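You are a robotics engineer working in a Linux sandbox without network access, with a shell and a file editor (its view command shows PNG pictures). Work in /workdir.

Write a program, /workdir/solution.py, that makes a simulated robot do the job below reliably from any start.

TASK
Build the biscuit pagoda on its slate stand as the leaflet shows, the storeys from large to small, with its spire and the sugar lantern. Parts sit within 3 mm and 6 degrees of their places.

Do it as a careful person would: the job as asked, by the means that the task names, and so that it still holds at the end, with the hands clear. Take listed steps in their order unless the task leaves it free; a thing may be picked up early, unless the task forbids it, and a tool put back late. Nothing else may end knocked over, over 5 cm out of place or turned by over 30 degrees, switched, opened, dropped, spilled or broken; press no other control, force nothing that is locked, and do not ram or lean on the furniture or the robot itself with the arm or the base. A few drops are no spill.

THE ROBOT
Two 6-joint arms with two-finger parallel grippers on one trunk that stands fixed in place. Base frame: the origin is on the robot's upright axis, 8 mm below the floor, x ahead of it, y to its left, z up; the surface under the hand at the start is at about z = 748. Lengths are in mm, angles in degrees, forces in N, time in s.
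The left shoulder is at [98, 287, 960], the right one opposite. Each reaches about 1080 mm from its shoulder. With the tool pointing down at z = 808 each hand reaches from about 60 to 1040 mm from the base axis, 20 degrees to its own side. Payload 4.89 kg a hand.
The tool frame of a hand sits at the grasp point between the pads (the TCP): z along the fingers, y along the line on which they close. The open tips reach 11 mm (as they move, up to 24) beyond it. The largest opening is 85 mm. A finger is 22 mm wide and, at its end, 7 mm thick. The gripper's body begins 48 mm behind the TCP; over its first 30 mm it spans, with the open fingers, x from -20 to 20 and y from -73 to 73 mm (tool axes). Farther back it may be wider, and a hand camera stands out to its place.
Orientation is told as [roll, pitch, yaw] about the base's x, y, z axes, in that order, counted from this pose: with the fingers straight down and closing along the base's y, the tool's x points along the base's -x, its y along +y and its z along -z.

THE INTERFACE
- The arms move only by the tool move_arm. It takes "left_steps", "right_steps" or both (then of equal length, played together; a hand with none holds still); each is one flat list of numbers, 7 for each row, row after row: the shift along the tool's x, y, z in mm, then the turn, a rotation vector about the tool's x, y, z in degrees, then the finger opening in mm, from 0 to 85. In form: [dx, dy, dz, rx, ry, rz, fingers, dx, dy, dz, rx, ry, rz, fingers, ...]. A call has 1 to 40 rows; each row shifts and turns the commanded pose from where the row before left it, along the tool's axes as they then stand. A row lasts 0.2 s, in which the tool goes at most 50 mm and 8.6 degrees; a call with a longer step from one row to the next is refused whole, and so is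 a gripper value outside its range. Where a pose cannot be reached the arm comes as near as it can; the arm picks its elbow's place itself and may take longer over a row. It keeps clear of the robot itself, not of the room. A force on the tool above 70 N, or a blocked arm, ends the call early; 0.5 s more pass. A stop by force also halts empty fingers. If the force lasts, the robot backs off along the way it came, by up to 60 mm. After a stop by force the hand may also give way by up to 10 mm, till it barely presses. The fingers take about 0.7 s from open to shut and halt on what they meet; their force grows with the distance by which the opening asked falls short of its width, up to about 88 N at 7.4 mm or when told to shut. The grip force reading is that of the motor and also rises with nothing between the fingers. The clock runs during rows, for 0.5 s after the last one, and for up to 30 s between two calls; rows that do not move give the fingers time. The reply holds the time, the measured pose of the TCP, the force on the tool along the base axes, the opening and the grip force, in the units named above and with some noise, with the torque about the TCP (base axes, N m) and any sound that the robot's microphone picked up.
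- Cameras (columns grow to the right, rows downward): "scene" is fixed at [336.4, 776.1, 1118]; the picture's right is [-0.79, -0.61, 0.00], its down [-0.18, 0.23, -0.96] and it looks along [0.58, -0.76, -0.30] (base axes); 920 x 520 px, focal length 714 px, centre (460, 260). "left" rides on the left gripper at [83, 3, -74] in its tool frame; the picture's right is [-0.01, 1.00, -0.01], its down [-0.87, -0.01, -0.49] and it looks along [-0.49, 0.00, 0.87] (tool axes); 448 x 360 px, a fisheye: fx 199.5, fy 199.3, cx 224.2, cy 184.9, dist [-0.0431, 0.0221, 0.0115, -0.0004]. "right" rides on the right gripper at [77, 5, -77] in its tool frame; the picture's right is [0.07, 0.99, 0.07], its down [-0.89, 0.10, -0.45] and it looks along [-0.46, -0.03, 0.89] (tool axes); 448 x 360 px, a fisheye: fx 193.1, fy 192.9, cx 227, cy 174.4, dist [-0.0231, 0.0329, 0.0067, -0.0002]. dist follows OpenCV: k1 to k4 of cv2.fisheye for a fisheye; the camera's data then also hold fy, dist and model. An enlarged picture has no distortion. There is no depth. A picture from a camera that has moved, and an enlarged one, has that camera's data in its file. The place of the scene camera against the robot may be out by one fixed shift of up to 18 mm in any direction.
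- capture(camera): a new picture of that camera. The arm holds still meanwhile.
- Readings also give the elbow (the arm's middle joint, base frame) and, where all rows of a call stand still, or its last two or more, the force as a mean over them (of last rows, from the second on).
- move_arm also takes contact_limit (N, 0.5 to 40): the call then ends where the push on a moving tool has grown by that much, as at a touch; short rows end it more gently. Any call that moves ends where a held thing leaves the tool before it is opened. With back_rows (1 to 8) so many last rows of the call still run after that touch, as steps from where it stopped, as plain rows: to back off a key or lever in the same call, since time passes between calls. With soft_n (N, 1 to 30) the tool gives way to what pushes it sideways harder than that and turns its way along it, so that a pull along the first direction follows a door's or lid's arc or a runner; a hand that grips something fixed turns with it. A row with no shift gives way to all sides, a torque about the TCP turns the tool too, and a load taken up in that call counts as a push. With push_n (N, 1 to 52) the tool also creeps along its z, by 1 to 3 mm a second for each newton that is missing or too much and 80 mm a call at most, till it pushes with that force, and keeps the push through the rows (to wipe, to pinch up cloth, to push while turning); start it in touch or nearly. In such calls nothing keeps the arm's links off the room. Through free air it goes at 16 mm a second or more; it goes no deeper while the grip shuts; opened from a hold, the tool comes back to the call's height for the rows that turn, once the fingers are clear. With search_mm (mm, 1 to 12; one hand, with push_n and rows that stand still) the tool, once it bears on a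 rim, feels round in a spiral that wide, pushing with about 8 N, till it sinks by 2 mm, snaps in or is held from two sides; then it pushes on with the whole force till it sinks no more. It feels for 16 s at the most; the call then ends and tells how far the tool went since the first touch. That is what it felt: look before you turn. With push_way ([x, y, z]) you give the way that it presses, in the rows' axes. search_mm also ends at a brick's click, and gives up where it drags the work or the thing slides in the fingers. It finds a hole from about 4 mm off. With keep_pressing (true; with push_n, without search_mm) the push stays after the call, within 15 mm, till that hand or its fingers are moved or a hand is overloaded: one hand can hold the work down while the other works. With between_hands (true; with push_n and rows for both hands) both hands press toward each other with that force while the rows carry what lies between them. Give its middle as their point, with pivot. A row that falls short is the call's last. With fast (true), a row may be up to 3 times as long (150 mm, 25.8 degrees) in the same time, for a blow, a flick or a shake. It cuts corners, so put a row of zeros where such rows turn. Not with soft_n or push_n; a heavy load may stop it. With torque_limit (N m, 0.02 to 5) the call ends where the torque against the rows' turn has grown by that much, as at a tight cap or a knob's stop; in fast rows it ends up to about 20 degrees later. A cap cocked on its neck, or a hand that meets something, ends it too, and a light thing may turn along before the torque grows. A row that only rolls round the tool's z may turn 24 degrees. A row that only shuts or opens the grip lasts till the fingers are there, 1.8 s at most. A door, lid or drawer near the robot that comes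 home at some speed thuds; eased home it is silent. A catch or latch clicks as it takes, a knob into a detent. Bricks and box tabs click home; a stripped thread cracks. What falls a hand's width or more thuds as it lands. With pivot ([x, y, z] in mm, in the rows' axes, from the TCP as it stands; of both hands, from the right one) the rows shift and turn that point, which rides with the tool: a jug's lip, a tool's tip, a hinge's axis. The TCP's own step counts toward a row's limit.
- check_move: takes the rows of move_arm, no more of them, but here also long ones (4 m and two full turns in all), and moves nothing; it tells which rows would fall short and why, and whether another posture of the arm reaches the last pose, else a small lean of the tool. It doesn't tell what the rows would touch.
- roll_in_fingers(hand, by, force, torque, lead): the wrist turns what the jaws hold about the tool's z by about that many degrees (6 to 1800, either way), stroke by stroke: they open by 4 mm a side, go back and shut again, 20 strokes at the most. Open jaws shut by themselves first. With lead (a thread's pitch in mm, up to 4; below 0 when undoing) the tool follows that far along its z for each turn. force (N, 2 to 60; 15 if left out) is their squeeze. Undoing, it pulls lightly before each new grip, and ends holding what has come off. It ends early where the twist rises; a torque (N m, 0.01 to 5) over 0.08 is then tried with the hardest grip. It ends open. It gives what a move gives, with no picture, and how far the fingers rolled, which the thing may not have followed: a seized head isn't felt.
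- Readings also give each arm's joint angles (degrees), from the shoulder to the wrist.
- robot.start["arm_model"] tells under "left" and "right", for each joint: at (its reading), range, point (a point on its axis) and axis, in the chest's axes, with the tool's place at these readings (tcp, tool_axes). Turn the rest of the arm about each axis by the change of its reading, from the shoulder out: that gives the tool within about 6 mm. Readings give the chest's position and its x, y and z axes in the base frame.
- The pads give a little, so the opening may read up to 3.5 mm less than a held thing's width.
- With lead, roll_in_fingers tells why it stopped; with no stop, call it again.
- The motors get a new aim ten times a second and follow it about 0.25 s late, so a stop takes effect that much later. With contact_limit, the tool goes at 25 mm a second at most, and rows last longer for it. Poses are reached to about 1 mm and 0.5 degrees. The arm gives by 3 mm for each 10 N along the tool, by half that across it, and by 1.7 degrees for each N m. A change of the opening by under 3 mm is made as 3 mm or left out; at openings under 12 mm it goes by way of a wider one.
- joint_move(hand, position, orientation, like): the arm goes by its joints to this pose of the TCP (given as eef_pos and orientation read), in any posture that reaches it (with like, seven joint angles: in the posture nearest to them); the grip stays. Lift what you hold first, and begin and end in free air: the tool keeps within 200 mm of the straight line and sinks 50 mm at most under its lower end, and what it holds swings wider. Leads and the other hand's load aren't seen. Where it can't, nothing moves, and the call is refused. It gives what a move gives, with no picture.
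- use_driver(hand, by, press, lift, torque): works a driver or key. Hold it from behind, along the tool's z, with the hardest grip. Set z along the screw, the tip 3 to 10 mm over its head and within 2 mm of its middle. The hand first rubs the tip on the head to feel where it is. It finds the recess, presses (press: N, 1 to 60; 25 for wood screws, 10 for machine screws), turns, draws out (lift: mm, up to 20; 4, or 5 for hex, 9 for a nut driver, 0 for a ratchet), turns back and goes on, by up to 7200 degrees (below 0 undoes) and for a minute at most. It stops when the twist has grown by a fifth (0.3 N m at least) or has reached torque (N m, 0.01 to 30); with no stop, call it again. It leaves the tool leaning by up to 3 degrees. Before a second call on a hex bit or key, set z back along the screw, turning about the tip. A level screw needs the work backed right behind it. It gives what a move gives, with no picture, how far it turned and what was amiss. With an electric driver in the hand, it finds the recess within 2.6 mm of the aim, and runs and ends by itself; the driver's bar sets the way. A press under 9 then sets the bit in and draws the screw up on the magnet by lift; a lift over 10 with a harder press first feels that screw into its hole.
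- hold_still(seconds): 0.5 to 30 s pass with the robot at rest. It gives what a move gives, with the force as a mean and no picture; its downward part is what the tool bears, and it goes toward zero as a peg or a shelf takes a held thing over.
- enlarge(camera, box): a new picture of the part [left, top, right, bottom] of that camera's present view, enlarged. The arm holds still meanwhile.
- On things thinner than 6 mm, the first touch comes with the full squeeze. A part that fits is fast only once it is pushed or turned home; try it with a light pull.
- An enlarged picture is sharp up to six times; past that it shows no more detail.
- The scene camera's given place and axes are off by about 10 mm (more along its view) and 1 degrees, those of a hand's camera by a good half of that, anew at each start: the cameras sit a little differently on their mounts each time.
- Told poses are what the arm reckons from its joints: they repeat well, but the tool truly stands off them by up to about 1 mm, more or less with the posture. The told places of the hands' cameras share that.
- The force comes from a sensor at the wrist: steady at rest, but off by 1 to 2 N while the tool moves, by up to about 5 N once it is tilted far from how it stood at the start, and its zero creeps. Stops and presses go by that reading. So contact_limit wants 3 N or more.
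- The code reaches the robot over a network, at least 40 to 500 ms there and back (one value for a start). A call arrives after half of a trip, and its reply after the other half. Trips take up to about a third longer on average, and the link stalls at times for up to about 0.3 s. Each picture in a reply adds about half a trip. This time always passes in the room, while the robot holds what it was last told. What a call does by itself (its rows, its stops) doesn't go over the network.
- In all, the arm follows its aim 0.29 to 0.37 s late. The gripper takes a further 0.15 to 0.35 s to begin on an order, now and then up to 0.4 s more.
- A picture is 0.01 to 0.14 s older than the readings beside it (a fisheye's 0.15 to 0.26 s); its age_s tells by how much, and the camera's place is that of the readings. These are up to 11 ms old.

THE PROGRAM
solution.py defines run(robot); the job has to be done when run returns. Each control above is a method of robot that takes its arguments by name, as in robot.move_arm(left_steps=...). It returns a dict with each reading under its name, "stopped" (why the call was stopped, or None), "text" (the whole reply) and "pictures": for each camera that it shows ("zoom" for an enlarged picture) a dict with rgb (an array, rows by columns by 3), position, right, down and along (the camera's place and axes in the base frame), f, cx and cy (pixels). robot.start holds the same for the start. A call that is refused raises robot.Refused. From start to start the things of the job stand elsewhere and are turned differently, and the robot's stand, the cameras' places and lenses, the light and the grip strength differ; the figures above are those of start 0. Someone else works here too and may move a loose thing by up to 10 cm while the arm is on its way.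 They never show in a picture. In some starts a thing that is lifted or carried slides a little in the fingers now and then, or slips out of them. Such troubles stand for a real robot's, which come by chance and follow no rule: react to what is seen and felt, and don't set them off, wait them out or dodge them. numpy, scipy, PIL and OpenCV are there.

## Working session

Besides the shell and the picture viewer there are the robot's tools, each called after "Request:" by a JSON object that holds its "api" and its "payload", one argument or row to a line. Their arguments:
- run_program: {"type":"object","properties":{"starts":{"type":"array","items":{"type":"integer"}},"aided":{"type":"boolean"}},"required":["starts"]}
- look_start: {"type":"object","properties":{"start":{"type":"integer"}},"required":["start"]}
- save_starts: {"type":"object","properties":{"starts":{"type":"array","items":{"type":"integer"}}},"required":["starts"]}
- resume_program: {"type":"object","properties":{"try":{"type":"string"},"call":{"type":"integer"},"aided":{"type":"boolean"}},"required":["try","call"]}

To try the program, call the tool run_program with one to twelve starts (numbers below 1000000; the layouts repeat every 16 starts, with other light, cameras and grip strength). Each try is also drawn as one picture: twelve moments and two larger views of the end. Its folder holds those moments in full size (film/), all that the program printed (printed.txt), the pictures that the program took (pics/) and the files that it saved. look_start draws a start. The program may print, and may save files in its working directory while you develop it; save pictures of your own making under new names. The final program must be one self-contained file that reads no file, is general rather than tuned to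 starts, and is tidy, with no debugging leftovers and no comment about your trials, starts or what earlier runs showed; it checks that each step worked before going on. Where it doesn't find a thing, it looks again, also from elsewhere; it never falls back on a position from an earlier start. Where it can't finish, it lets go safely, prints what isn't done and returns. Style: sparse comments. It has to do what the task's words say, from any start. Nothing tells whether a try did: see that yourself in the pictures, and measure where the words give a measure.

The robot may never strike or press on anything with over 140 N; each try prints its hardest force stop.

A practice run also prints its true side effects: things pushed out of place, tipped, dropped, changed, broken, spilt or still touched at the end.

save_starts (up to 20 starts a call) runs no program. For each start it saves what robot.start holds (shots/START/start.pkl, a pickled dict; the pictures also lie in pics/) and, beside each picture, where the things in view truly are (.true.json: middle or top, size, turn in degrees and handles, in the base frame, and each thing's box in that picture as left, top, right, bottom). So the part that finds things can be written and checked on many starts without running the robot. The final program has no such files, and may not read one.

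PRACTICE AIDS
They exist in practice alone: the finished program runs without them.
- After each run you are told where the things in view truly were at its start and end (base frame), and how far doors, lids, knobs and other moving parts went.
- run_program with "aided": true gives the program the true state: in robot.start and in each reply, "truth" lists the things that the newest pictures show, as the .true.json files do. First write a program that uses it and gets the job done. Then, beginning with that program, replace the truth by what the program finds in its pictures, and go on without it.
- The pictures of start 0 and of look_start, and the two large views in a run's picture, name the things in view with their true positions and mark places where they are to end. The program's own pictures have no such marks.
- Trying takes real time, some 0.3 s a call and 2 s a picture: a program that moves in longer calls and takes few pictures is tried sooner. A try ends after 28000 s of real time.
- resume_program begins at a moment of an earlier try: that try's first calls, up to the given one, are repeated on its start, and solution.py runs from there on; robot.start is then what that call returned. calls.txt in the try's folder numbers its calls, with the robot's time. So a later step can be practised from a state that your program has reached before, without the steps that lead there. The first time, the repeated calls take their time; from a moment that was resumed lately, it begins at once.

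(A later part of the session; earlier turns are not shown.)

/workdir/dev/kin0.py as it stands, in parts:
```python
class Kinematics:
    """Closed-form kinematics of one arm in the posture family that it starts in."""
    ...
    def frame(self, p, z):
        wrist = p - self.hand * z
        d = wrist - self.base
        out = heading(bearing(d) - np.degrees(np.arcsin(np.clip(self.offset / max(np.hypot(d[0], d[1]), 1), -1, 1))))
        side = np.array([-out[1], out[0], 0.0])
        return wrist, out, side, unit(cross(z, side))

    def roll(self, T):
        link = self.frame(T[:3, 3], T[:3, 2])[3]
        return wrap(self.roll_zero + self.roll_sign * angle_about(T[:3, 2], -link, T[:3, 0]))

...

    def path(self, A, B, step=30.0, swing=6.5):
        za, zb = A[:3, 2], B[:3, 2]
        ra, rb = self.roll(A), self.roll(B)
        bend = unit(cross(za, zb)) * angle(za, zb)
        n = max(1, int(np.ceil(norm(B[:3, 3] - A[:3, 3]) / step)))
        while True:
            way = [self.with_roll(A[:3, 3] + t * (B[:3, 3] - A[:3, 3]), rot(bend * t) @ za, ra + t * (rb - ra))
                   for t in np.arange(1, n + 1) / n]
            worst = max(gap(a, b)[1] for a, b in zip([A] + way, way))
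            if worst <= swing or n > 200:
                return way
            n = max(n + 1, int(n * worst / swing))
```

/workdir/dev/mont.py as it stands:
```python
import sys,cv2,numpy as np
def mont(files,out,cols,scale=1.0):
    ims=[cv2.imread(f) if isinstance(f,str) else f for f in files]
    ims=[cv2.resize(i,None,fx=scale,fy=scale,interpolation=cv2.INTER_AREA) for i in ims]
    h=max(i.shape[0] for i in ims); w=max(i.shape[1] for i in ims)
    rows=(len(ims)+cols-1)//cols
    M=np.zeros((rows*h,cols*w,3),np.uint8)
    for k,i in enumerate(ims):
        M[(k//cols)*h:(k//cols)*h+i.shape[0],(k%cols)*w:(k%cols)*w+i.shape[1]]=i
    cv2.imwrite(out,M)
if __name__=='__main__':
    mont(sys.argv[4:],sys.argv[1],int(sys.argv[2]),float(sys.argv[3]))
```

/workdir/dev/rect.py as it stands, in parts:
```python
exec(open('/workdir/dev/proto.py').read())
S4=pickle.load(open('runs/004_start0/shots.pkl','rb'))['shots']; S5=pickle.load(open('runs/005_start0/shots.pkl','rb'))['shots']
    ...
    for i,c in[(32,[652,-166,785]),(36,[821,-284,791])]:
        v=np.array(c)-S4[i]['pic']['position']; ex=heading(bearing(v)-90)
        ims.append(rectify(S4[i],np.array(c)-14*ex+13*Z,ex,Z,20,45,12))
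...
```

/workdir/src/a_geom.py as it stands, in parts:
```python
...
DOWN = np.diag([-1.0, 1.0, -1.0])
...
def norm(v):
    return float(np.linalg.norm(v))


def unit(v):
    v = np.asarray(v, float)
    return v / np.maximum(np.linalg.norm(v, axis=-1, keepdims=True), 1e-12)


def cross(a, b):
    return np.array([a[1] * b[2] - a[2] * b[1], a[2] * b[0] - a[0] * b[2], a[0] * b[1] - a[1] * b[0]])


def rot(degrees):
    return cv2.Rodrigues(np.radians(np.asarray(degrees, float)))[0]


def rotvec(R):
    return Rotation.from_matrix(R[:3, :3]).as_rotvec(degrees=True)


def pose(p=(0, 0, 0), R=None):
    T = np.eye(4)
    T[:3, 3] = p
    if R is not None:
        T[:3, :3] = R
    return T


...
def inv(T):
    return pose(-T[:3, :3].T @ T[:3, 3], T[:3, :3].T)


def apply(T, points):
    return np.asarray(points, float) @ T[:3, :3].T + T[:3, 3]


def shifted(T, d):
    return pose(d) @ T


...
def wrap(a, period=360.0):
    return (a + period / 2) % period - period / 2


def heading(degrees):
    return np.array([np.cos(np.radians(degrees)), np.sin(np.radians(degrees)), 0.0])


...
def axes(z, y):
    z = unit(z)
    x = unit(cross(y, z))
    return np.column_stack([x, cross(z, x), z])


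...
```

View /workdir/pics/m1.png

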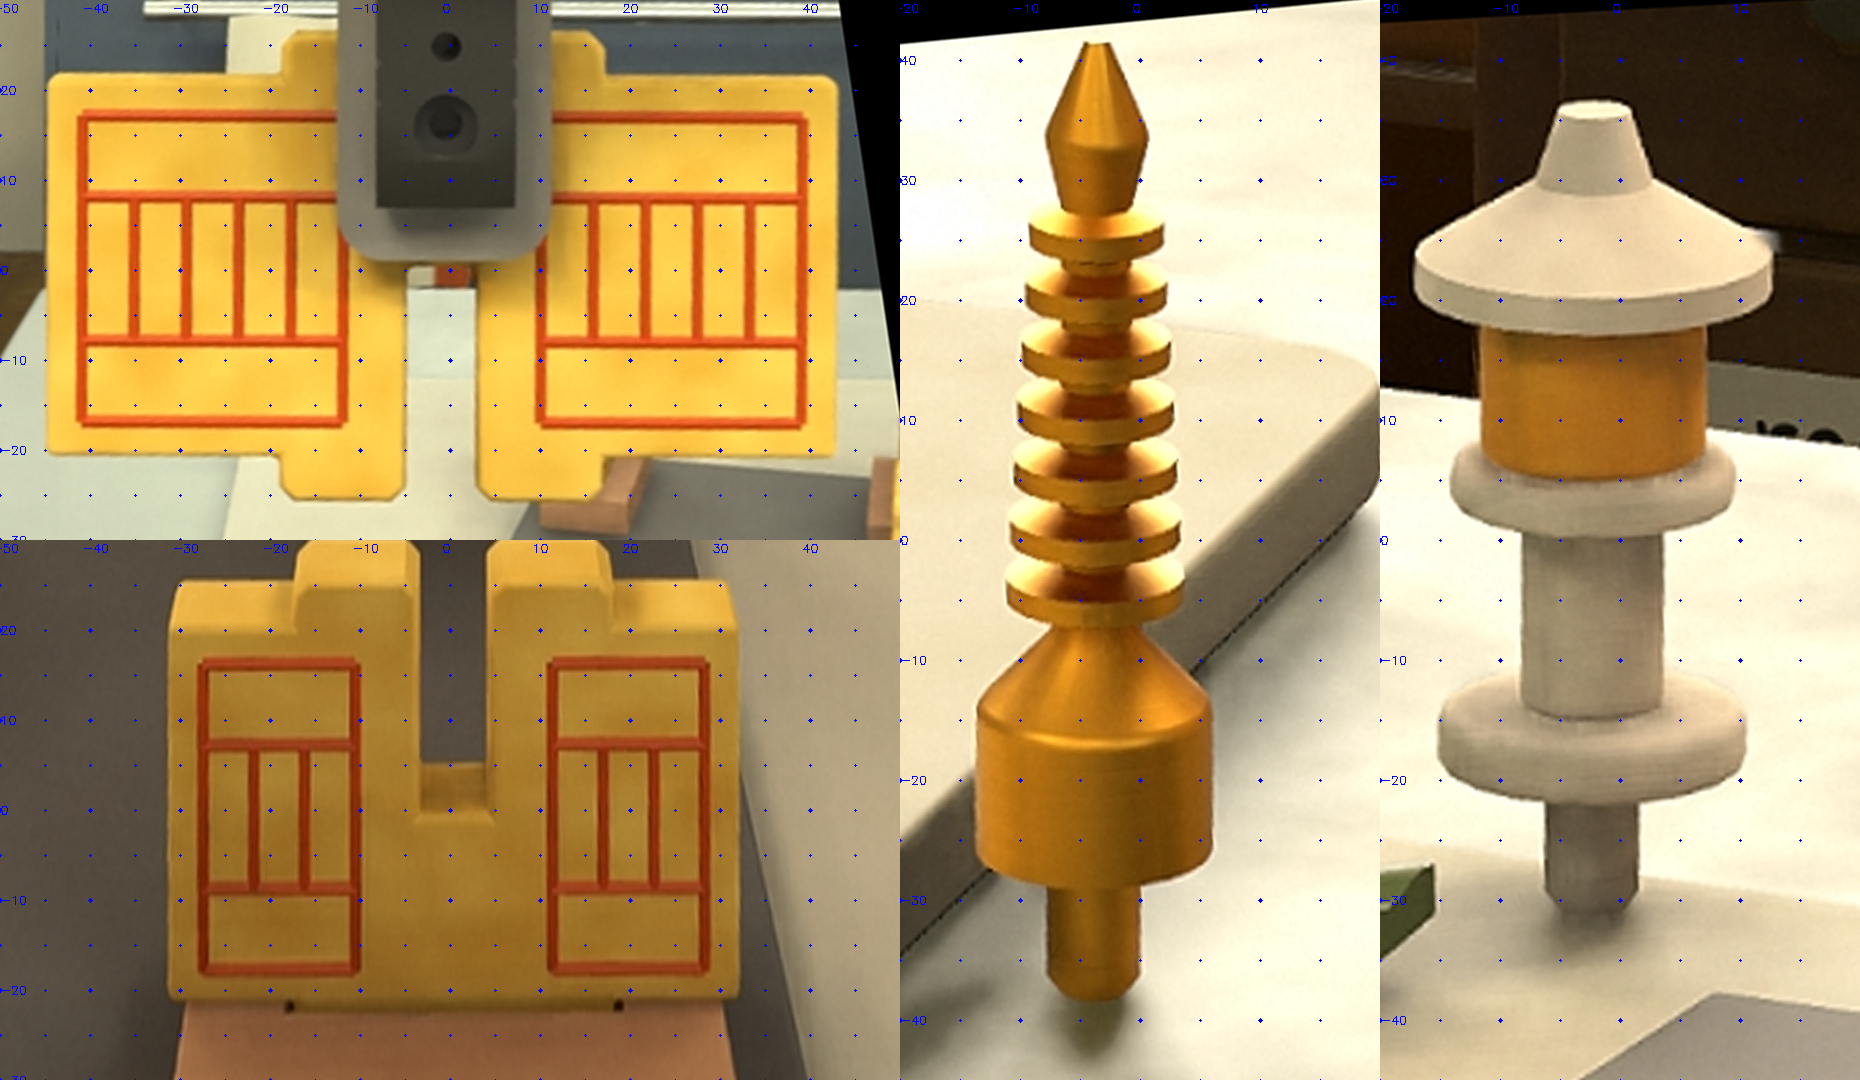

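```bash
cd /workdir; cat > src/b_shapes.py <<'E'
# ---------------------------------------------------------------- shapes of the kit (mm, before its common scale)

SHARP, ROUNDED, ICING = range(3)


def box_distance(p, low, high):
    q = np.maximum(np.asarray(low) - p, p - np.asarray(high))
    return np.linalg.norm(np.maximum(q, 0), axis=-1) + np.minimum(q.max(-1), 0)


def both_distance(a, b):
    return np.hypot(np.maximum(a, 0), np.maximum(b, 0)) + np.minimum(np.maximum(a, b), 0)


def rectangle(x0, x1, y0, y1):
    return [(x0, y0), (x1, y0), (x1, y1), (x0, y1)]


def square(half, x=0.0, y=0.0):
    return rectangle(x - half, x + half, y - half, y + half)


def cross_socket(a=18.5, b=3.95):
    return [(a, -b), (a, b), (b, b), (b, a), (-b, a), (-b, b), (-a, b), (-a, -b), (-b, -b), (-b, -a), (b, -a), (b, -b)]


def lattice(low, high, step):
    ticks = [np.linspace(a, b, max(2, int(round((b - a) / step)) + 1)) for a, b in zip(low, high)]
    return np.stack(np.meshgrid(*ticks, indexing='ij'), -1)


class Figure:
    """Signed distance to a plane polygon."""

    def __init__(self, corners, cell=0.2):
        corners = np.array(corners, float)
        self.cell, self.low, self.high = cell, corners.min(0) - 12, corners.max(0) + 12
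        mask = np.zeros((np.ceil((self.high - self.low) / cell).astype(int) + 1)[::-1], np.uint8)
        cv2.fillPoly(mask, [np.round((corners - self.low) / cell).astype(np.int32)], 1)
        self.table = (ndimage.distance_transform_edt(1 - mask) - ndimage.distance_transform_edt(mask)) * cell

    def __call__(self, u, v):
        cu, cv = np.clip(u, self.low[0], self.high[0]), np.clip(v, self.low[1], self.high[1])
        near = self.table[np.rint((cv - self.low[1]) / self.cell).astype(int),
                          np.rint((cu - self.low[0]) / self.cell).astype(int)]
        return near + 0.95 * np.hypot(u - cu, v - cv)


class Shape:
    colour = None
    rounding = 0.0

    def __init__(self, low, high):
        self.low, self.high = np.array(low, float), np.array(high, float)
        self.middle = (self.low + self.high) / 2
        self.radius = norm(self.high - self.middle)
        self.rows = []

    def distance(self, p):
        return box_distance(p, self.low, self.high)

    def coloured(self, p):
        return np.ones(len(p), bool)

    def add_edge(self, a, b, n1, n2, kind=SHARP, step=2.5):
        a, b = np.array(a, float), np.array(b, float)
        length = norm(b - a)
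        if length > 2:
            count = max(1, int(round((length - 1) / step)))
            for t in (0.5 + (np.arange(count) + 0.5) * (length - 1) / count) / length:
                self.rows.append([*(a + t * (b - a)), *unit(b - a), *n1, *n2, kind])

    def add_rim(self, corners, z, face=Z, hole=False, step=2.5):
        for a, b in zip(corners, corners[1:] + corners[:1]):
            side = unit([b[1] - a[1], a[0] - b[0], 0]) * (-1 if hole else 1)
            self.add_edge((*a, z), (*b, z), face, side, step=step)

    def add_uprights(self, half, z0, z1):
        for sx, sy in itertools.product((-1, 1), repeat=2):
            self.add_edge((sx * half, sy * half, z0), (sx * half, sy * half, z1), sx * X, sy * Y)

    def finish(self, step):
        self.edges = np.array(self.rows)
        p = lattice(self.low, self.high, step).reshape(-1, 3)
        p = p[np.abs(self.distance(p)) < step / 2]
        for _ in range(3):
            n = unit(np.stack([self.distance(p + 0.7 * e) - self.distance(p - 0.7 * e) for e in (X, Y, Z)], 1))
            p = p - n * self.distance(p)[:, None]
        self.skin, self.normals = p, n

    def features(self, eye):
        """Points, directions and kinds of the edges that face an eye."""
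        P, D, N1, N2 = (self.edges[:, i:i + 3] for i in (0, 3, 6, 9))
        kind = self.edges[:, 12]
        sight = unit(eye - P)
        a, b = (N1 * sight).sum(1), (N2 * sight).sum(1)
        outline = (a > 0) != (b > 0)
        keep = np.select([kind == SHARP, kind == ROUNDED], [outline | (np.minimum(a, b) > 0.12), outline], a > 0.3)
        keep &= np.abs((D * sight).sum(1)) < 0.95
        out = unit(np.cross(D, sight))
        out *= np.sign((out * (N1 + N2)).sum(1))[:, None]
        inset = (N1 + N2) / (1.001 + (N1 * N2).sum(1))[:, None]
        P = P + (self.rounding * outline)[:, None] * (out - inset)
        return P[keep], D[keep], kind[keep]


class Stand(Shape):
    """Origin in the mouth of the plinth's socket, x along the slate."""
    lantern_hole = np.array([100.0, -35.0, -8.0])

    def __init__(self):
        super().__init__((-80, -70, -24), (130, 70, 0))
        self.add_rim(cross_socket(), 0, hole=True)
        self.add_rim(square(34), 0, step=4)
        self.add_rim(square(4.4, *self.lantern_hole[:2]), -8, hole=True, step=2)
        first = len(self.rows)
        self.add_rim(rectangle(-80, 130, -70, 70), -8, step=6)
        for row in self.rows[first:]:
            row[12] = ROUNDED
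        self.rounding = 0.4
        self.finish(8)

    def distance(self, p):
        return np.minimum(box_distance(p, self.low, (130, 70, -8)), box_distance(p, (-34, -34, -9), (34, 34, 0)))


class Wall(Shape):
    """Origin in the middle, faces along y, the slot open toward +z."""
    colour = 'amber'
    rounding = 0.6
    shoulder, tab = 21.0, 5.0

    def __init__(self, half, panes):
        super().__init__((-half, -3.5, -26), (half, 3.5, 26))
        self.half = half
        right = [(16.8, -26), (18, -24.8), (18, -21), (half - 0.7, -21), (half, -20.3), (half, 20.3), (half - 0.7, 21),
                 (18, 21), (18, 24.8), (16.8, 26), (5, 26), (3.85, 24.8), (3.85, -0.4)]
        corners = right + [(-x, z) for x, z in right[::-1]]
        self.figure = Figure(corners)
        sides = [unit([b[1] - a[1], 0, a[0] - b[0]]) for a, b in zip(corners, corners[1:] + corners[:1])]
        for i, (a, b) in enumerate(zip(corners, corners[1:] + corners[:1])):
            for s in (-1, 1):
                self.add_edge((a[0], 3.5 * s, a[1]), (b[0], 3.5 * s, b[1]), s * Y, sides[i], ROUNDED)
            if cross(sides[i - 1], sides[i])[1] < 0:
                self.add_edge((a[0], -3, a[1]), (a[0], 3, a[1]), sides[i - 1], sides[i], ROUNDED, 1.5)
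        for s, hand in itertools.product((-1, 1), repeat=2):
            bars = hand * np.linspace(11, half - 4, panes + 1)
            lines = [((a, z), (b, z)) for z in (-17, -8, 8, 17) for a, b in zip(bars, bars[1:])]
            lines += [((x, -8), (x, 8)) for x in bars]
            lines += [((x, 8 * up), (x, 17 * up)) for x in bars[[0, -1]] for up in (-1, 1)]
            for a, b in lines:
                self.add_edge((a[0], 3.7 * s, a[1]), (b[0], 3.7 * s, b[1]), s * Y, s * Y, ICING, 4.2)
        self.finish(3.5)

    def distance(self, p):
        return both_distance(self.figure(p[..., 0], p[..., 2]), np.abs(p[..., 1]) - 3.5)


class Roof(Shape):
    """Origin in the mouth of the socket on its underside."""
    colour = 'green'
    height, block = 26.0, 25.0
    rounding = 0.3

    def __init__(self, half, top):
        super().__init__((-half, -half, 0), (half, half, self.height))
        self.half = half
        self.add_rim(square(4.4) if top else cross_socket(), self.height, hole=True, step=1.5 if top else 2.5)
        self.add_rim(cross_socket(), 0, face=-Z, hole=True)
        self.add_rim(square(self.block), self.height, step=3)
        self.add_uprights(self.block, 17, self.height)
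        ticks = np.linspace(-half, half, 25)
        for quarter in range(4):
            R = rot(Z * 90 * quarter)
            for a, b in zip(ticks, ticks[1:]):
                A, B = (R @ (half, t, self.upturn(t / half)) for t in (a, b))
                self.add_edge(A, B, R @ X, -Z, ROUNDED, 9)
                self.add_edge(A + Z * self.eave, B + Z * self.eave, R @ X, Z, ROUNDED, 9)
        self.finish(6)

    eave = 4.0

    @staticmethod
    def upturn(t):
        return 7.0 * np.abs(t) ** 3

    def distance(self, p):
        ax, ay = np.abs(p[..., 0]), np.abs(p[..., 1])
        far = np.maximum(np.maximum(ax, ay), 1)
        out = np.clip((far - self.block) / (self.half - self.block), 0, 1)
        under = self.upturn(np.minimum(ax, ay) / far) * out ** 2
        over = under + self.eave + (16 - self.eave) * (1 - out) ** 1.7
        skirt = both_distance(both_distance(ax - self.half, ay - self.half),
                              0.92 * np.maximum(under - p[..., 2], p[..., 2] - over))
        return np.minimum(skirt, box_distance(p, (-self.block, -self.block, 0), (self.block, self.block, self.height)))


class Ornament(Shape):
    """A turned piece; origin at the foot of its peg."""
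    colour = 'amber'
    peg = 12.0

    def __init__(self, profile, grip, band):
        profile = np.array(profile, float)
        wide, self.length = profile.max(0)
        super().__init__((-wide, -wide, 0), (wide, wide, self.length))
        self.wide, self.grip, self.band = wide, grip, band
        self.figure = Figure(np.vstack([profile, profile[::-1] * (-1, 1)]))
        along = unit(np.diff(profile, axis=0))
        normal = np.stack([along[:, 1], -along[:, 0]], 1)
        for i in range(1, len(profile) - 1):
            r, z = profile[i]
            bend = along[i - 1, 0] * along[i, 1] - along[i - 1, 1] * along[i, 0]
            if bend > 0:
                for phi in np.linspace(0, 360, int(r * 2.6), endpoint=False):
                    h = heading(phi)
                    n1, n2 = (n[0] * h + n[1] * Z for n in normal[i - 1:i + 1])
                    self.rows.append([*(r * h + z * Z), *heading(phi + 90), *n1, *n2, ROUNDED])
        flanks = []
        for a, b, d, n in zip(profile, profile[1:], along, normal):
            count = int(norm(b - a) / 1.5)
            if n[0] > 0.3:
                flanks += [[*(a + (k + 0.5) / count * (b - a)), *d, *n] for k in range(count)]
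        self.flanks = np.array(flanks)
        self.finish(2.5)

    def distance(self, p):
        return self.figure(np.hypot(p[..., 0], p[..., 1]), p[..., 2])

    def coloured(self, p):
        return (p[:, 2] > self.band[0]) & (p[:, 2] < self.band[1])

    def features(self, eye):
        found = [super().features(eye)]
        r, z, dr, dz, nr, nz = self.flanks.T
        c = (r - nz * (eye[2] - z) / nr) / max(np.hypot(eye[0], eye[1]), 1e-6)
        ok = np.abs(c) < 0.97
        for s in (-1, 1):
            phi = np.arctan2(eye[1], eye[0]) + s * np.arccos(c[ok])
            h = np.stack([np.cos(phi), np.sin(phi)], 1)
            found.append((np.c_[h * r[ok, None], z[ok]], np.c_[h * dr[ok, None], dz[ok]], np.full(len(h), ROUNDED)))
        return tuple(np.concatenate(column) for column in zip(*found))


def spire_shape():
    profile = [(0, 0), (2.8, 0), (3.9, 1.2), (3.9, 12), (10, 12), (10, 24), (3.3, 31)]
    for i in range(7):
        z, r = 33.0 + 4.88 * i, 7.45 - 0.3 * i
        profile += [(2.9, z - 0.3), (r, z), (r, z + 1.4), (2.9, z + 1.9)]
    return Ornament(profile + [(2.9, 65.5), (4.3, 71.3), (1.1, 79), (0, 79)], grip=18.0, band=(-1, 80))


def lantern_shape():
    return Ornament([(0, 0), (2.8, 0), (3.9, 1.2), (3.9, 12), (12.5, 12), (13, 12.5), (13, 15.3), (12.3, 16), (6, 16),
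                     (6, 34), (11.5, 34), (12, 34.5), (12, 36.4), (11.4, 37), (9.5, 37), (9.5, 52), (15, 52),
                     (15, 54.8), (4.8, 61.2), (3, 67), (0, 67)], grip=53.4, band=(37.5, 51.5))


class Body:
    def __init__(self, name, shape, T=None, scale=1.0):
        self.name, self.shape, self.T, self.scale = name, shape, T, scale

    def at(self, T):
        return Body(self.name, self.shape, T, self.scale)

    def world(self, p):
        return apply(self.T, np.asarray(p, float) * self.scale)

    def local(self, p):
        return (np.asarray(p) - self.T[:3, 3]) @ self.T[:3, :3] / self.scale

    @property
    def middle(self):
        return self.world(self.shape.middle)

    @property
    def radius(self):
        return self.shape.radius * self.scale

    def distance(self, p):
        return self.shape.distance(self.local(p)) * self.scale

    def hides(self, points, eye):
        p = self.local(points)
        ray = self.local(eye) - p
        d = unit(ray)
        d = np.where(np.abs(d) < 1e-9, 1e-9, d)
        a, b = (self.shape.low - p) / d, (self.shape.high - p) / d
        enter = np.maximum(np.minimum(a, b).max(1), 1.0)
        leave = np.minimum(np.maximum(a, b).min(1), np.linalg.norm(ray, axis=1))
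        hit = leave > enter
        if hit.any():
            t = enter[hit, None] + (leave - enter)[hit, None] * np.linspace(0.02, 0.99, 36) ** 1.4
            hit[hit] = (self.shape.distance(p[hit, None] + t[..., None] * d[hit, None]) < -0.3).any(1)
        return hit


E
cat > src/c_vision.py <<'E'
# ---------------------------------------------------------------- pictures and model fitting

def camera_pose(picture):
    u, _, v = np.linalg.svd(np.column_stack([picture['right'], picture['down'], picture['along']]))
    return pose(picture['position'], u @ v)


def lens_project(lens, q):
    if lens.get('model') == 'fisheye':
        r = np.maximum(np.hypot(q[..., 0], q[..., 1]), 1e-6)
        t = np.minimum(np.arctan2(r, q[..., 2]), 1.7)
        k, t2 = lens['dist'], t * t
        gain = t * (1 + t2 * (k[0] + t2 * (k[1] + t2 * (k[2] + t2 * k[3])))) / r
    else:
        gain = 1 / np.maximum(q[..., 2], 1e-3)
    return np.stack([lens['cx'] - 0.5 + lens['f'] * gain * q[..., 0],
                     lens['cy'] - 0.5 + lens.get('fy', lens['f']) * gain * q[..., 1]], -1)


def behind_balls(balls, points, eye):
    centre, radius = balls[:, :3] - eye, balls[:, 3] + 1.2
    far = np.linalg.norm(centre, axis=1)
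    keep = far > radius + 4
    ray = points - eye
    length = np.linalg.norm(ray, axis=1)[:, None]
    along = (ray / length) @ centre[keep].T
    t = np.clip(along, 0, length)
    return (far[keep] ** 2 - 2 * t * along + t * t < radius[keep] ** 2).any(1)


def in_sight(points, eye, balls, bodies):
    seen = ~behind_balls(balls, points, eye)
    for body in bodies:
        if seen.any():
            seen[seen] = ~body.hides(points[seen], eye)
    return seen


def sample(image, uv):
    flat = uv.reshape(-1, 2).astype(np.float32)
    padded = np.zeros((max(1, -(-len(flat) // 1024)) * 1024, 2), np.float32)
    padded[:len(flat)] = np.clip(flat, -9999, 9999)
    out = cv2.remap(image, padded.reshape(-1, 1024, 2), None, cv2.INTER_LINEAR, borderMode=cv2.BORDER_REPLICATE)
    return out.reshape(len(padded), -1)[:len(flat)].reshape(uv.shape[:-1] + image.shape[2:])


def ramp(x, a, b):
    return np.clip((x - a) / (b - a), 0, 1)


class View:
    """A picture with its camera's pose and the robot's bulk at that moment."""
    BINS = 8

    def __init__(self, picture, T, balls, white=(1, 1, 1)):
        self.lens = {k: v for k, v in picture.items() if k != 'rgb'}
        self.rgb = np.asarray(picture['rgb'], np.uint8)
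        self.T, self.balls, self.white = T, balls, np.array(white, np.float32)
        self.shift = np.zeros(3)
        self.cache = {}

    @property
    def eye(self):
        return self.T[:3, 3] + self.shift

    def project(self, points):
        return lens_project(self.lens, (points - self.eye) @ self.T[:3, :3])

    def inside(self, uv, margin=3):
        h, w = self.rgb.shape[:2]
        ok = (uv[..., 0] > margin) & (uv[..., 0] < w - 1 - margin) & (uv[..., 1] > margin) & (uv[..., 1] < h - 1 - margin)
        if self.lens.get('model') == 'fisheye':
            ok &= np.hypot(uv[..., 0] - self.lens['cx'], uv[..., 1] - self.lens['cy']) < 1.08 * self.lens['f']
        return ok

    def sees(self, points, bodies):
        seen = self.inside(self.project(points))
        if seen.any():
            seen[seen] = in_sight(points[seen], self.eye, self.balls, bodies)
        return seen

    def pixels_per_mm(self, point):
        side = axes(point - self.eye, self.T[:3, 1])[:, :2].T
        return float(np.linalg.norm(self.project(point + side) - self.project(point), axis=1).mean())

    def layer(self, name):
        if name not in self.cache:
            self.cache[name] = getattr(self, 'make_' + name)()
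        return self.cache[name]

    def make_smooth(self):
        return cv2.GaussianBlur(self.rgb.astype(np.float32), (0, 0), 0.8)

    def make_slope(self):
        return [cv2.Sobel(self.layer('smooth'), -1, dx, 1 - dx, scale=0.125) for dx in (1, 0)]

    def make_floor(self):
        gx, gy = self.layer('slope')
        return max(1.0, 2.2 * float(np.percentile(np.sqrt((gx * gx + gy * gy).sum(2))[self.rgb.max(2) > 8], 30)))

    def make_chroma(self):
        r, g, b = cv2.split(np.log(self.layer('smooth') / self.white + 10))
        return r - g, g - b

    def make_amber(self):
        red, yellow = self.layer('chroma')
        return ramp(red + yellow, 0.4, 0.65) * ramp(red, 0.0, 0.08) * ramp(yellow - 0.6 * np.minimum(red, 0.45), 0.05, 0.2)

    def make_green(self):
        red, yellow = self.layer('chroma')
        return ramp(-red, 0.02, 0.08) * ramp(yellow, 0.1, 0.25)

    def make_chamfer(self):
        """Distance to the nearest edge of each direction."""
        gx, gy = self.layer('slope')
        best = (gx * gx + gy * gy).argmax(2)[..., None]
        gx, gy = (np.take_along_axis(g, best, 2)[..., 0] for g in (gx, gy))
        floor = 40 * self.layer('floor')
        edge = cv2.Canny((gx * 40).astype(np.int16), (gy * 40).astype(np.int16), floor, 2 * floor, L2gradient=True) > 0
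        way = np.arctan2(gy, gx) / np.pi * self.BINS
        return np.stack([cv2.distanceTransform((~(edge & (np.abs(wrap(way - k, self.BINS)) < 1))).astype(np.uint8),
                                               cv2.DIST_L2, 3) for k in range(self.BINS)])


class Trace:
    """The edges of one body that one view should show, and the picture's edges near them."""

    def __init__(self, view, body, others):
        self.view, self.body = view, body
        local, along, kind = body.shape.features(body.local(view.eye))
        seen = view.sees(body.world(local), [body] + [b for b in others if b.name != body.name])
        self.local, self.kind = local[seen], kind[seen]
        self.points = body.world(self.local)
        self.uv = view.project(self.points)
        self.tangent = unit(view.project(self.points + 0.1 * along[seen] @ body.T[:3, :3].T) - self.uv)
        self.normal = self.tangent[:, ::-1] * (1, -1)
        self.zoom = view.pixels_per_mm(body.middle)

    def __len__(self):
        return len(self.uv)

    def match(self, reach):
        view = self.view
        span = min(max(2.0, reach * self.zoom), 30.0)
        line = int(np.clip(round(2.6 * self.zoom), 3, 24))
        count = int(2 * span) + line + 1
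        s = np.arange(-count, count + 1) / 2
        uv = (self.uv[:, None, None] + s[None, :, None, None] * self.normal[:, None, None]
              + np.array([-1.3, 0, 1.3])[None, None, :, None] * self.tangent[:, None, None])
        gx, gy = (sample(g, uv).mean(2) for g in view.layer('slope'))
        across, along = (np.linalg.norm(gx * d[:, None, :1] + gy * d[:, None, 1:], axis=2)
                         for d in (self.normal, self.tangent))
        strength = across / view.layer('floor')
        usable = across > 2 * along
        icing = self.kind == ICING
        if icing.any():
            red = ndimage.gaussian_filter1d(sample(view.layer('chroma')[0], uv[icing]).mean(2), line / 4, axis=1)
            strength[icing] = (red - (np.roll(red, line, 1) + np.roll(red, -line, 1)) / 2) / 0.05
            usable[icing] = red - np.maximum(np.roll(red, line, 1), np.roll(red, -line, 1)) > 0.02
        a, b, c = strength[:, :-2], strength[:, 1:-1], strength[:, 2:]
        peak = (b >= a) & (b > c) & (b > 1) & usable[:, 1:-1] & (np.abs(s[1:-1]) <= span)
        place = s[1:-1] + 0.25 * (a - c) / np.minimum(a - 2 * b + c, -1e-6)
        order = np.argsort(-b * peak, axis=1)[:, :3]
        self.strength = np.take_along_axis(b * peak, order, 1)
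        self.offsets = np.where(self.strength > 0, np.take_along_axis(place, order, 1), 999.0) / self.zoom
        self.slope = np.stack([((view.project(self.points + 0.1 * e) - self.uv) * self.normal).sum(1)
                               for e in (X, Y, Z)], 1) * 10 / self.zoom
        return self

    def hits(self):
        return np.abs(self.offsets).min(1) < max(0.4, 0.8 / self.zoom)


def nudged(body, step):
    return pose(body.middle + step[:3], rot(step[3:])) @ shifted(body.T, -body.middle)


def refine(views, loose, others=(), reaches=(2.0, 1.2, 0.7), jitter=0.3):
    """Fits bodies to the pictures' edges. loose gives each body's doubt as (mm, degrees)."""
    bodies = list(loose)
    prior = [b.at(b.T) for b in bodies]
    scene = bodies + [b for b in others if b.name not in {x.name for x in bodies}]
    size = 6 * len(bodies) + 3 * len(views)
    stiff = 1 / np.concatenate([np.repeat(loose[b], 3) for b in bodies] + [np.full(3 * len(views), jitter)]) ** 2
    for view in views:
        view.shift = np.zeros(3)
    for reach in reaches:
        slopes, offsets, strengths, noise = [], [], [], []
        for (k, view), (i, body) in itertools.product(enumerate(views), enumerate(bodies)):
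            trace = Trace(view, body, scene)
            if len(trace):
                g = trace.match(reach).slope
                J = np.zeros((len(g), size))
                J[:, 6 * i:6 * i + 6] = np.c_[g, np.radians(np.cross(trace.points - body.middle, g))]
                J[:, 6 * len(bodies) + 3 * k:][:, :3] = -g
                slopes.append(J)
                offsets.append(trace.offsets)
                strengths.append(trace.strength)
                noise.append(np.full(len(g), np.hypot(0.12, 0.3 / trace.zoom)))
        if not slopes:
            return
        J, offsets, strengths, noise = (np.concatenate(x) for x in (slopes, offsets, strengths, noise))
        moved = np.concatenate([np.r_[b.middle - p.middle, rotvec(b.T @ inv(p.T))] for b, p in zip(bodies, prior)]
                               + [v.shift for v in views])
        trust = np.sqrt(strengths / np.maximum(strengths[:, :1], 3))
        step, rows = np.zeros(size), np.arange(len(J))
        for width in np.geomspace(reach / 2, reach / 8, 7):
            miss = offsets - (J @ step)[:, None]
            weight = trust / (1 + (miss / np.maximum(width, 1.5 * noise)[:, None]) ** 2) ** 2
            pick = weight.argmax(1)
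            w = weight[rows, pick] / (2.5 * noise) ** 2
            step = np.linalg.solve(J.T @ (J * w[:, None]) + np.diag(stiff), J.T @ (w * offsets[rows, pick]) - stiff * moved)
        for i, body in enumerate(bodies):
            body.T = nudged(body, step[6 * i:6 * i + 6])
        for view, d in zip(views, step[6 * len(bodies):].reshape(-1, 3)):
            view.shift = view.shift + d


def agreement(views, body, others=()):
    """Share of the body's edges that the pictures bear out, lowered where its colour is missing."""
    hits = np.concatenate([[]] + [t.match(1.0).hits() for t in (Trace(v, body, others) for v in views) if len(t)])
    if len(hits) < 12:
        return 0.0
    if not body.shape.colour:
        return float(hits.mean())
    shape = body.shape
    pick = np.flatnonzero(shape.coloured(shape.skin))
    pick = pick[::1 + len(pick) // 250]
    points, normals = body.world(shape.skin[pick]), shape.normals[pick] @ body.T[:3, :3].T
    tint = [[0.7]]
    for view in views:
        p = points[(unit(view.eye - points) * normals).sum(1) > 0.35]
        p = p[view.sees(p, [body] + [b for b in others if b.name != body.name])]
        tint.append(sample(view.layer(shape.colour), view.project(p)))
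    return float(hits.mean() * ramp(np.concatenate(tint).mean(), 0.0, 0.45))


def snap(views, body, doubt, others=(), frame=np.eye(3), tries=700):
    """Random search for the pose near the present one whose edges fit best. doubt: six spreads along the frame's axes."""
    rng = np.random.default_rng(0)
    traces = [t for t in (Trace(v, body, others) for v in views) if len(t)]
    if not traces:
        return
    doubt, centre = np.array(doubt, float), body.middle
    sets = []
    for t in traces:
        pick = rng.permutation(len(t))[:130]
        way = np.rint(np.arctan2(t.normal[pick, 1], t.normal[pick, 0]) / np.pi * View.BINS).astype(int) % View.BINS
        sets.append((t, (t.points[pick] - centre).astype(np.float32), way, 0.55 * (t.kind[pick] == ICING)))
    steps = np.vstack([np.zeros(6), rng.normal(size=(2 * tries, 6)) * doubt])
    spread = max(doubt[:3].max(), np.radians(doubt[3:].max()) * body.radius * 0.6, 1.0)
    for blur in np.geomspace(0.6 * spread, 0.4, 6):
        R = Rotation.from_rotvec(steps[:, 3:] @ frame.T, degrees=True).as_matrix().astype(np.float32)
        score = 0
        for t, points, way, slack in sets:
            field = t.view.layer('chamfer')
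            uv = t.view.project(points @ R.transpose(0, 2, 1) + (centre + steps[:, :3] @ frame.T)[:, None])
            u, v = (np.clip(uv[..., i] + 0.5, 0, field.shape[2 - i] - 1).astype(int) for i in (0, 1))
            miss = np.maximum((field[way, v, u] - 0.5) / t.zoom - slack, 0)
            score = score + (1 / (1 + (miss / blur) ** 2)).sum(1)
        best = steps[np.argsort(-score)[:20]]
        steps = np.vstack([best, best[rng.integers(20, size=tries)] + rng.normal(size=(tries, 6)) * doubt * 0.6 * blur / spread])
    body.T = nudged(body, np.r_[frame @ best[0, :3], frame @ best[0, 3:]])


def track(views, body, doubt, others=(), frame=np.eye(3)):
    """Fits one body from its present pose and from a wider search, and keeps the better fit."""
    results = []
    for search in (False, True):
        trial = body.at(body.T)
        if search:
            snap(views, trial, doubt, others, frame)
        refine(views, {trial: (max(doubt[:3]), max(doubt[3:]))}, others)
        results.append((agreement(views, trial, others) - 0.01 * search, trial.T))
        for view in views:
            view.shift = np.zeros(3)
    quality, body.T = max(results, key=lambda r: r[0])
    return quality


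E
python3 - <<'E'
k=open('/workdir/dev/kin0.py').read()
head='''# ---------------------------------------------------------------- the arms

def tip_reach(opening):
    return 11 + 0.925 * (np.sqrt(57.15 ** 2 - (opening / 2 - 4.9) ** 2) - 43.0)


def chain(a, b, radius, count):
    return np.c_[np.linspace(a, b, count), np.full(count, radius)]


def hand_balls(opening, camera):
    """The gripper and its camera as balls (x, y, z, radius) in the tool frame; the pads come first."""
    h, tip = opening / 2, tip_reach(opening)
    pads = [chain((x, h + 3.5, tip - 3.5), (x, h + 3.5, tip - 35), 3.5, 7) for x in (-7.5, -2.5, 2.5, 7.5)]
    finger = [chain((x, h + 8, tip - 11), (x, h + 9, tip - 35), 5.5, 4) for x in (-3, 3)]
    knuckle = (52 + 0.26 * h, -53 - 0.5 * h)
    for x in (-1, 1):
        finger += [chain((6 * x, h + 11, tip - 45), (6 * x, h + 23, tip - 51), 9, 2),
                   chain((11 * x, h + 9, tip - 48), (11 * x, 14, -72), 8, 5),
                   chain((5 * x, h + 23, tip - 56), (5 * x, *knuckle), 10, 4),
                   chain((5 * x, *knuckle), (5 * x, 36, -86), 11, 3)]
    mirror = np.array([1, -1, 1, 1])
    pads, finger = np.vstack(pads), np.vstack(finger)
    case = apply(camera, (0, 0, -17))
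    return np.vstack([pads, pads * mirror, finger, finger * mirror,
                      chain((0, -22, -69), (0, 22, -69), 22, 3), chain((0, 0, -95), (0, 0, -170), 41, 4),
                      [[*case, 25]], chain(case + (-20, 0, -14), (38, 0, -122), 10, 4), [[-50, 0, -108, 26]]])


'''
links='''    def balls(self, T):
        wrist, out, side, link = self.frame(T[:3, 3], T[:3, 2])
        knee = wrist - self.link * link
        r, z = (knee - self.base) @ out, knee[2] - self.base[2]
        span = min(np.hypot(r, z), self.upper + self.fore - 0.01)
        rise = np.arctan2(z, r) + np.arccos(np.clip((self.upper ** 2 + span ** 2 - self.fore ** 2) / (2 * self.upper * span), -1, 1))
        elbow = self.base + self.upper * (np.cos(rise) * out + np.sin(rise) * Z)
        end = knee + side * (self.fore_offset - self.offset)
        away = side * np.sign(self.offset)
        return np.vstack([chain(wrist + 50 * T[:3, 2], wrist - 25 * T[:3, 2], 45, 3),
                          chain(wrist - 40 * link, knee - 20 * link, 45, 3),
                          chain(knee - 40 * away, end - 20 * away, 45, 4),
                          chain(end, elbow + side * self.fore_offset, 47, 10),
                          chain(elbow, elbow + away * 150, 66, 4),
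                          chain(elbow + away * 138, self.base + away * 138, 60, 8)])

'''
k=k.replace("    def path(self",links+"    def path(self")
open('/workdir/src/d_kin.py','w').write(head+k)
E
cat > dev/lib.py <<'E'
import sys,pickle,glob,time
sys.path.insert(0,'/workdir/dev')
from mont import mont
for f in sorted(glob.glob('/workdir/src/*.py')): exec(compile(open(f).read(),f,'exec'))
np.set_printoptions(precision=2,suppress=True,linewidth=170)
def draw(view,bodies,others=(),up=1,balls=False,label=''):
    im=cv2.resize(view.rgb[:,:,::-1],None,fx=up,fy=up,interpolation=cv2.INTER_CUBIC)
    for b in bodies:
        t=Trace(view,b,list(bodies)+list(others))
        if not len(t): continue
        for u,h in zip((t.uv+.5)*up-.5,t.match(1.0).hits()):
            cv2.circle(im,(int(u[0]*16),int(u[1]*16)),14,(255,60,0) if h else (255,0,255),-1,cv2.LINE_AA,4)
    if balls:
        for b in view.balls:
            if norm(b[:3]-view.eye)>b[3]+20 and (b[:3]-view.eye)@view.T[:3,2]>20:
                u=view.project(b[:3])*up
                if np.abs(u).max()<3000: cv2.circle(im,(int(u[0]),int(u[1])),int(b[3]*view.pixels_per_mm(b[:3])*up),(0,255,0),1)
    if label: cv2.putText(im,label,(4,16),0,0.55,(0,0,255),2)
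    return im
def brief(T): return '%s %s'%(T[:3,3].round(2),Rotation.from_matrix(T[:3,:3]).as_euler('xyz',degrees=True).round(2))
E
cat > dev/t1.py <<'E'
exec(open('/workdir/dev/lib.py').read())
D4=pickle.load(open('runs/004_start0/shots.pkl','rb')); S4=D4['shots']; S5=pickle.load(open('runs/005_start0/shots.pkl','rb'))['shots']
st=D4['start']; chest=pose(st['chest position'],np.array(st['chest axes']).T)
kin={h:Kinematics(st['arm_model'][h],chest) for h in('left','right')}
MO={c:(lambda x:pose(x[:3],rot(x[3:])))(pickle.load(open('dev/x_%s.pkl'%c,'rb'))[6:12]) for c in('left','right')}; MO['scene']=np.eye(4)
def TT(st,h): return pose(st[h+'_eef_pos'],Rotation.from_euler('xyz',st[h+'_orientation'],degrees=True).as_matrix()@DOWN)
cam={h:inv(TT(st,h))@camera_pose(st['pictures'][h])@MO[h] for h in kin}
def balls(T,w):
    B=[]
    for h in kin:
        b=hand_balls(w[h],cam[h]); b[:,:3]=apply(T[h],b[:,:3]); B+=[b,kin[h].balls(T[h])]
    return np.vstack(B)
def V(s): return View(s['pic'],camera_pose(s['pic'])@MO[s['cam']],balls(s['T'],s['w']),(1.05,1,.82))
sc=.946
if __name__=='__main__':
  ims=[]
  for name,shape,T,idx in [('mr',Roof(58,False),pose([888,-216,759],rot(Z*169)),[22,23,24,26]),('sr',Roof(50,True),pose([732,-56,759],rot(Z*36)),[27,28,29,31]),
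    ('lw',Wall(44,5),pose([745,346,793],rot(Z*76)@rot(X*180)),[14,15,16,17]),('sp',spire_shape(),pose([652,-166,748]),[33,34,35]),('la',lantern_shape(),pose([821,-284,759]),[37,38,39])]:
    b=Body(name,shape,shifted(T,[2,-2,1]),sc); vs=[V(S4[i]) for i in idx]; t=time.time()
    q=track(vs,b,(3,3,3,3,3,3)); print(name,q,brief(b.T),time.time()-t)
    refine(vs,{b:(3,3)},jitter=.6)
    if name in('mr','sr'):
        for v in vs[:3]:
            k=max(range(4),key=lambda k:(b.T[:3,:3]@heading(90*k))@(v.eye-b.middle)); R=rot(Z*90*k)
            g=np.stack(np.meshgrid([shape.half],np.arange(-64,64,1/7),np.arange(15,-5,-1/7),indexing='ij'),-1)[0].transpose(1,0,2)
            im=sample(v.rgb,v.project(b.world(g@R.T)))[:,:,::-1].copy()
            for y in range(-60,61,5):
                for z in(0,5,10): cv2.circle(im,((y+64)*7,(15-z)*7),1,(0,0,255),-1)
            globals().setdefault('strips',[]).append(im)
    ims+=[draw(v,[b]) for v in vs[:2 if name[1]!='r' else 1]]
  mont(ims,'pics/m1.png',4); mont(strips,'pics/m2.png',2)
  mont([draw(V(S5[i]),[],up=2,balls=True)[380:] for i in(63,67)],'pics/m3.png',2)
  cv2.imwrite('pics/m1.png',np.vstack([cv2.imread('pics/m%d.png'%i) for i in(1,2,3)]))
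E
python3 dev/t1.py
```

```text
mr 0.8574863387978142 [ 887.37 -215.72  759.49] [ -0.29  -0.08 169.2 ] 0.48423242568969727
sr 0.834776119402985 [731.5  -56.39 759.77] [ 0.29  0.1  36.23] 0.4184300899505615
lw 0.9164516129032257 [745.77 346.12 791.76] [179.76  -0.15  75.86] 0.41136980056762695
sp 0.8097115384615384 [ 651.9  -165.77  748.49] [0.17 0.21 1.61] 0.2998042106628418
la 0.83375 [ 821.5  -283.84  759.39] [ 0.17 -0.23  4.75] 0.2799067497253418
```

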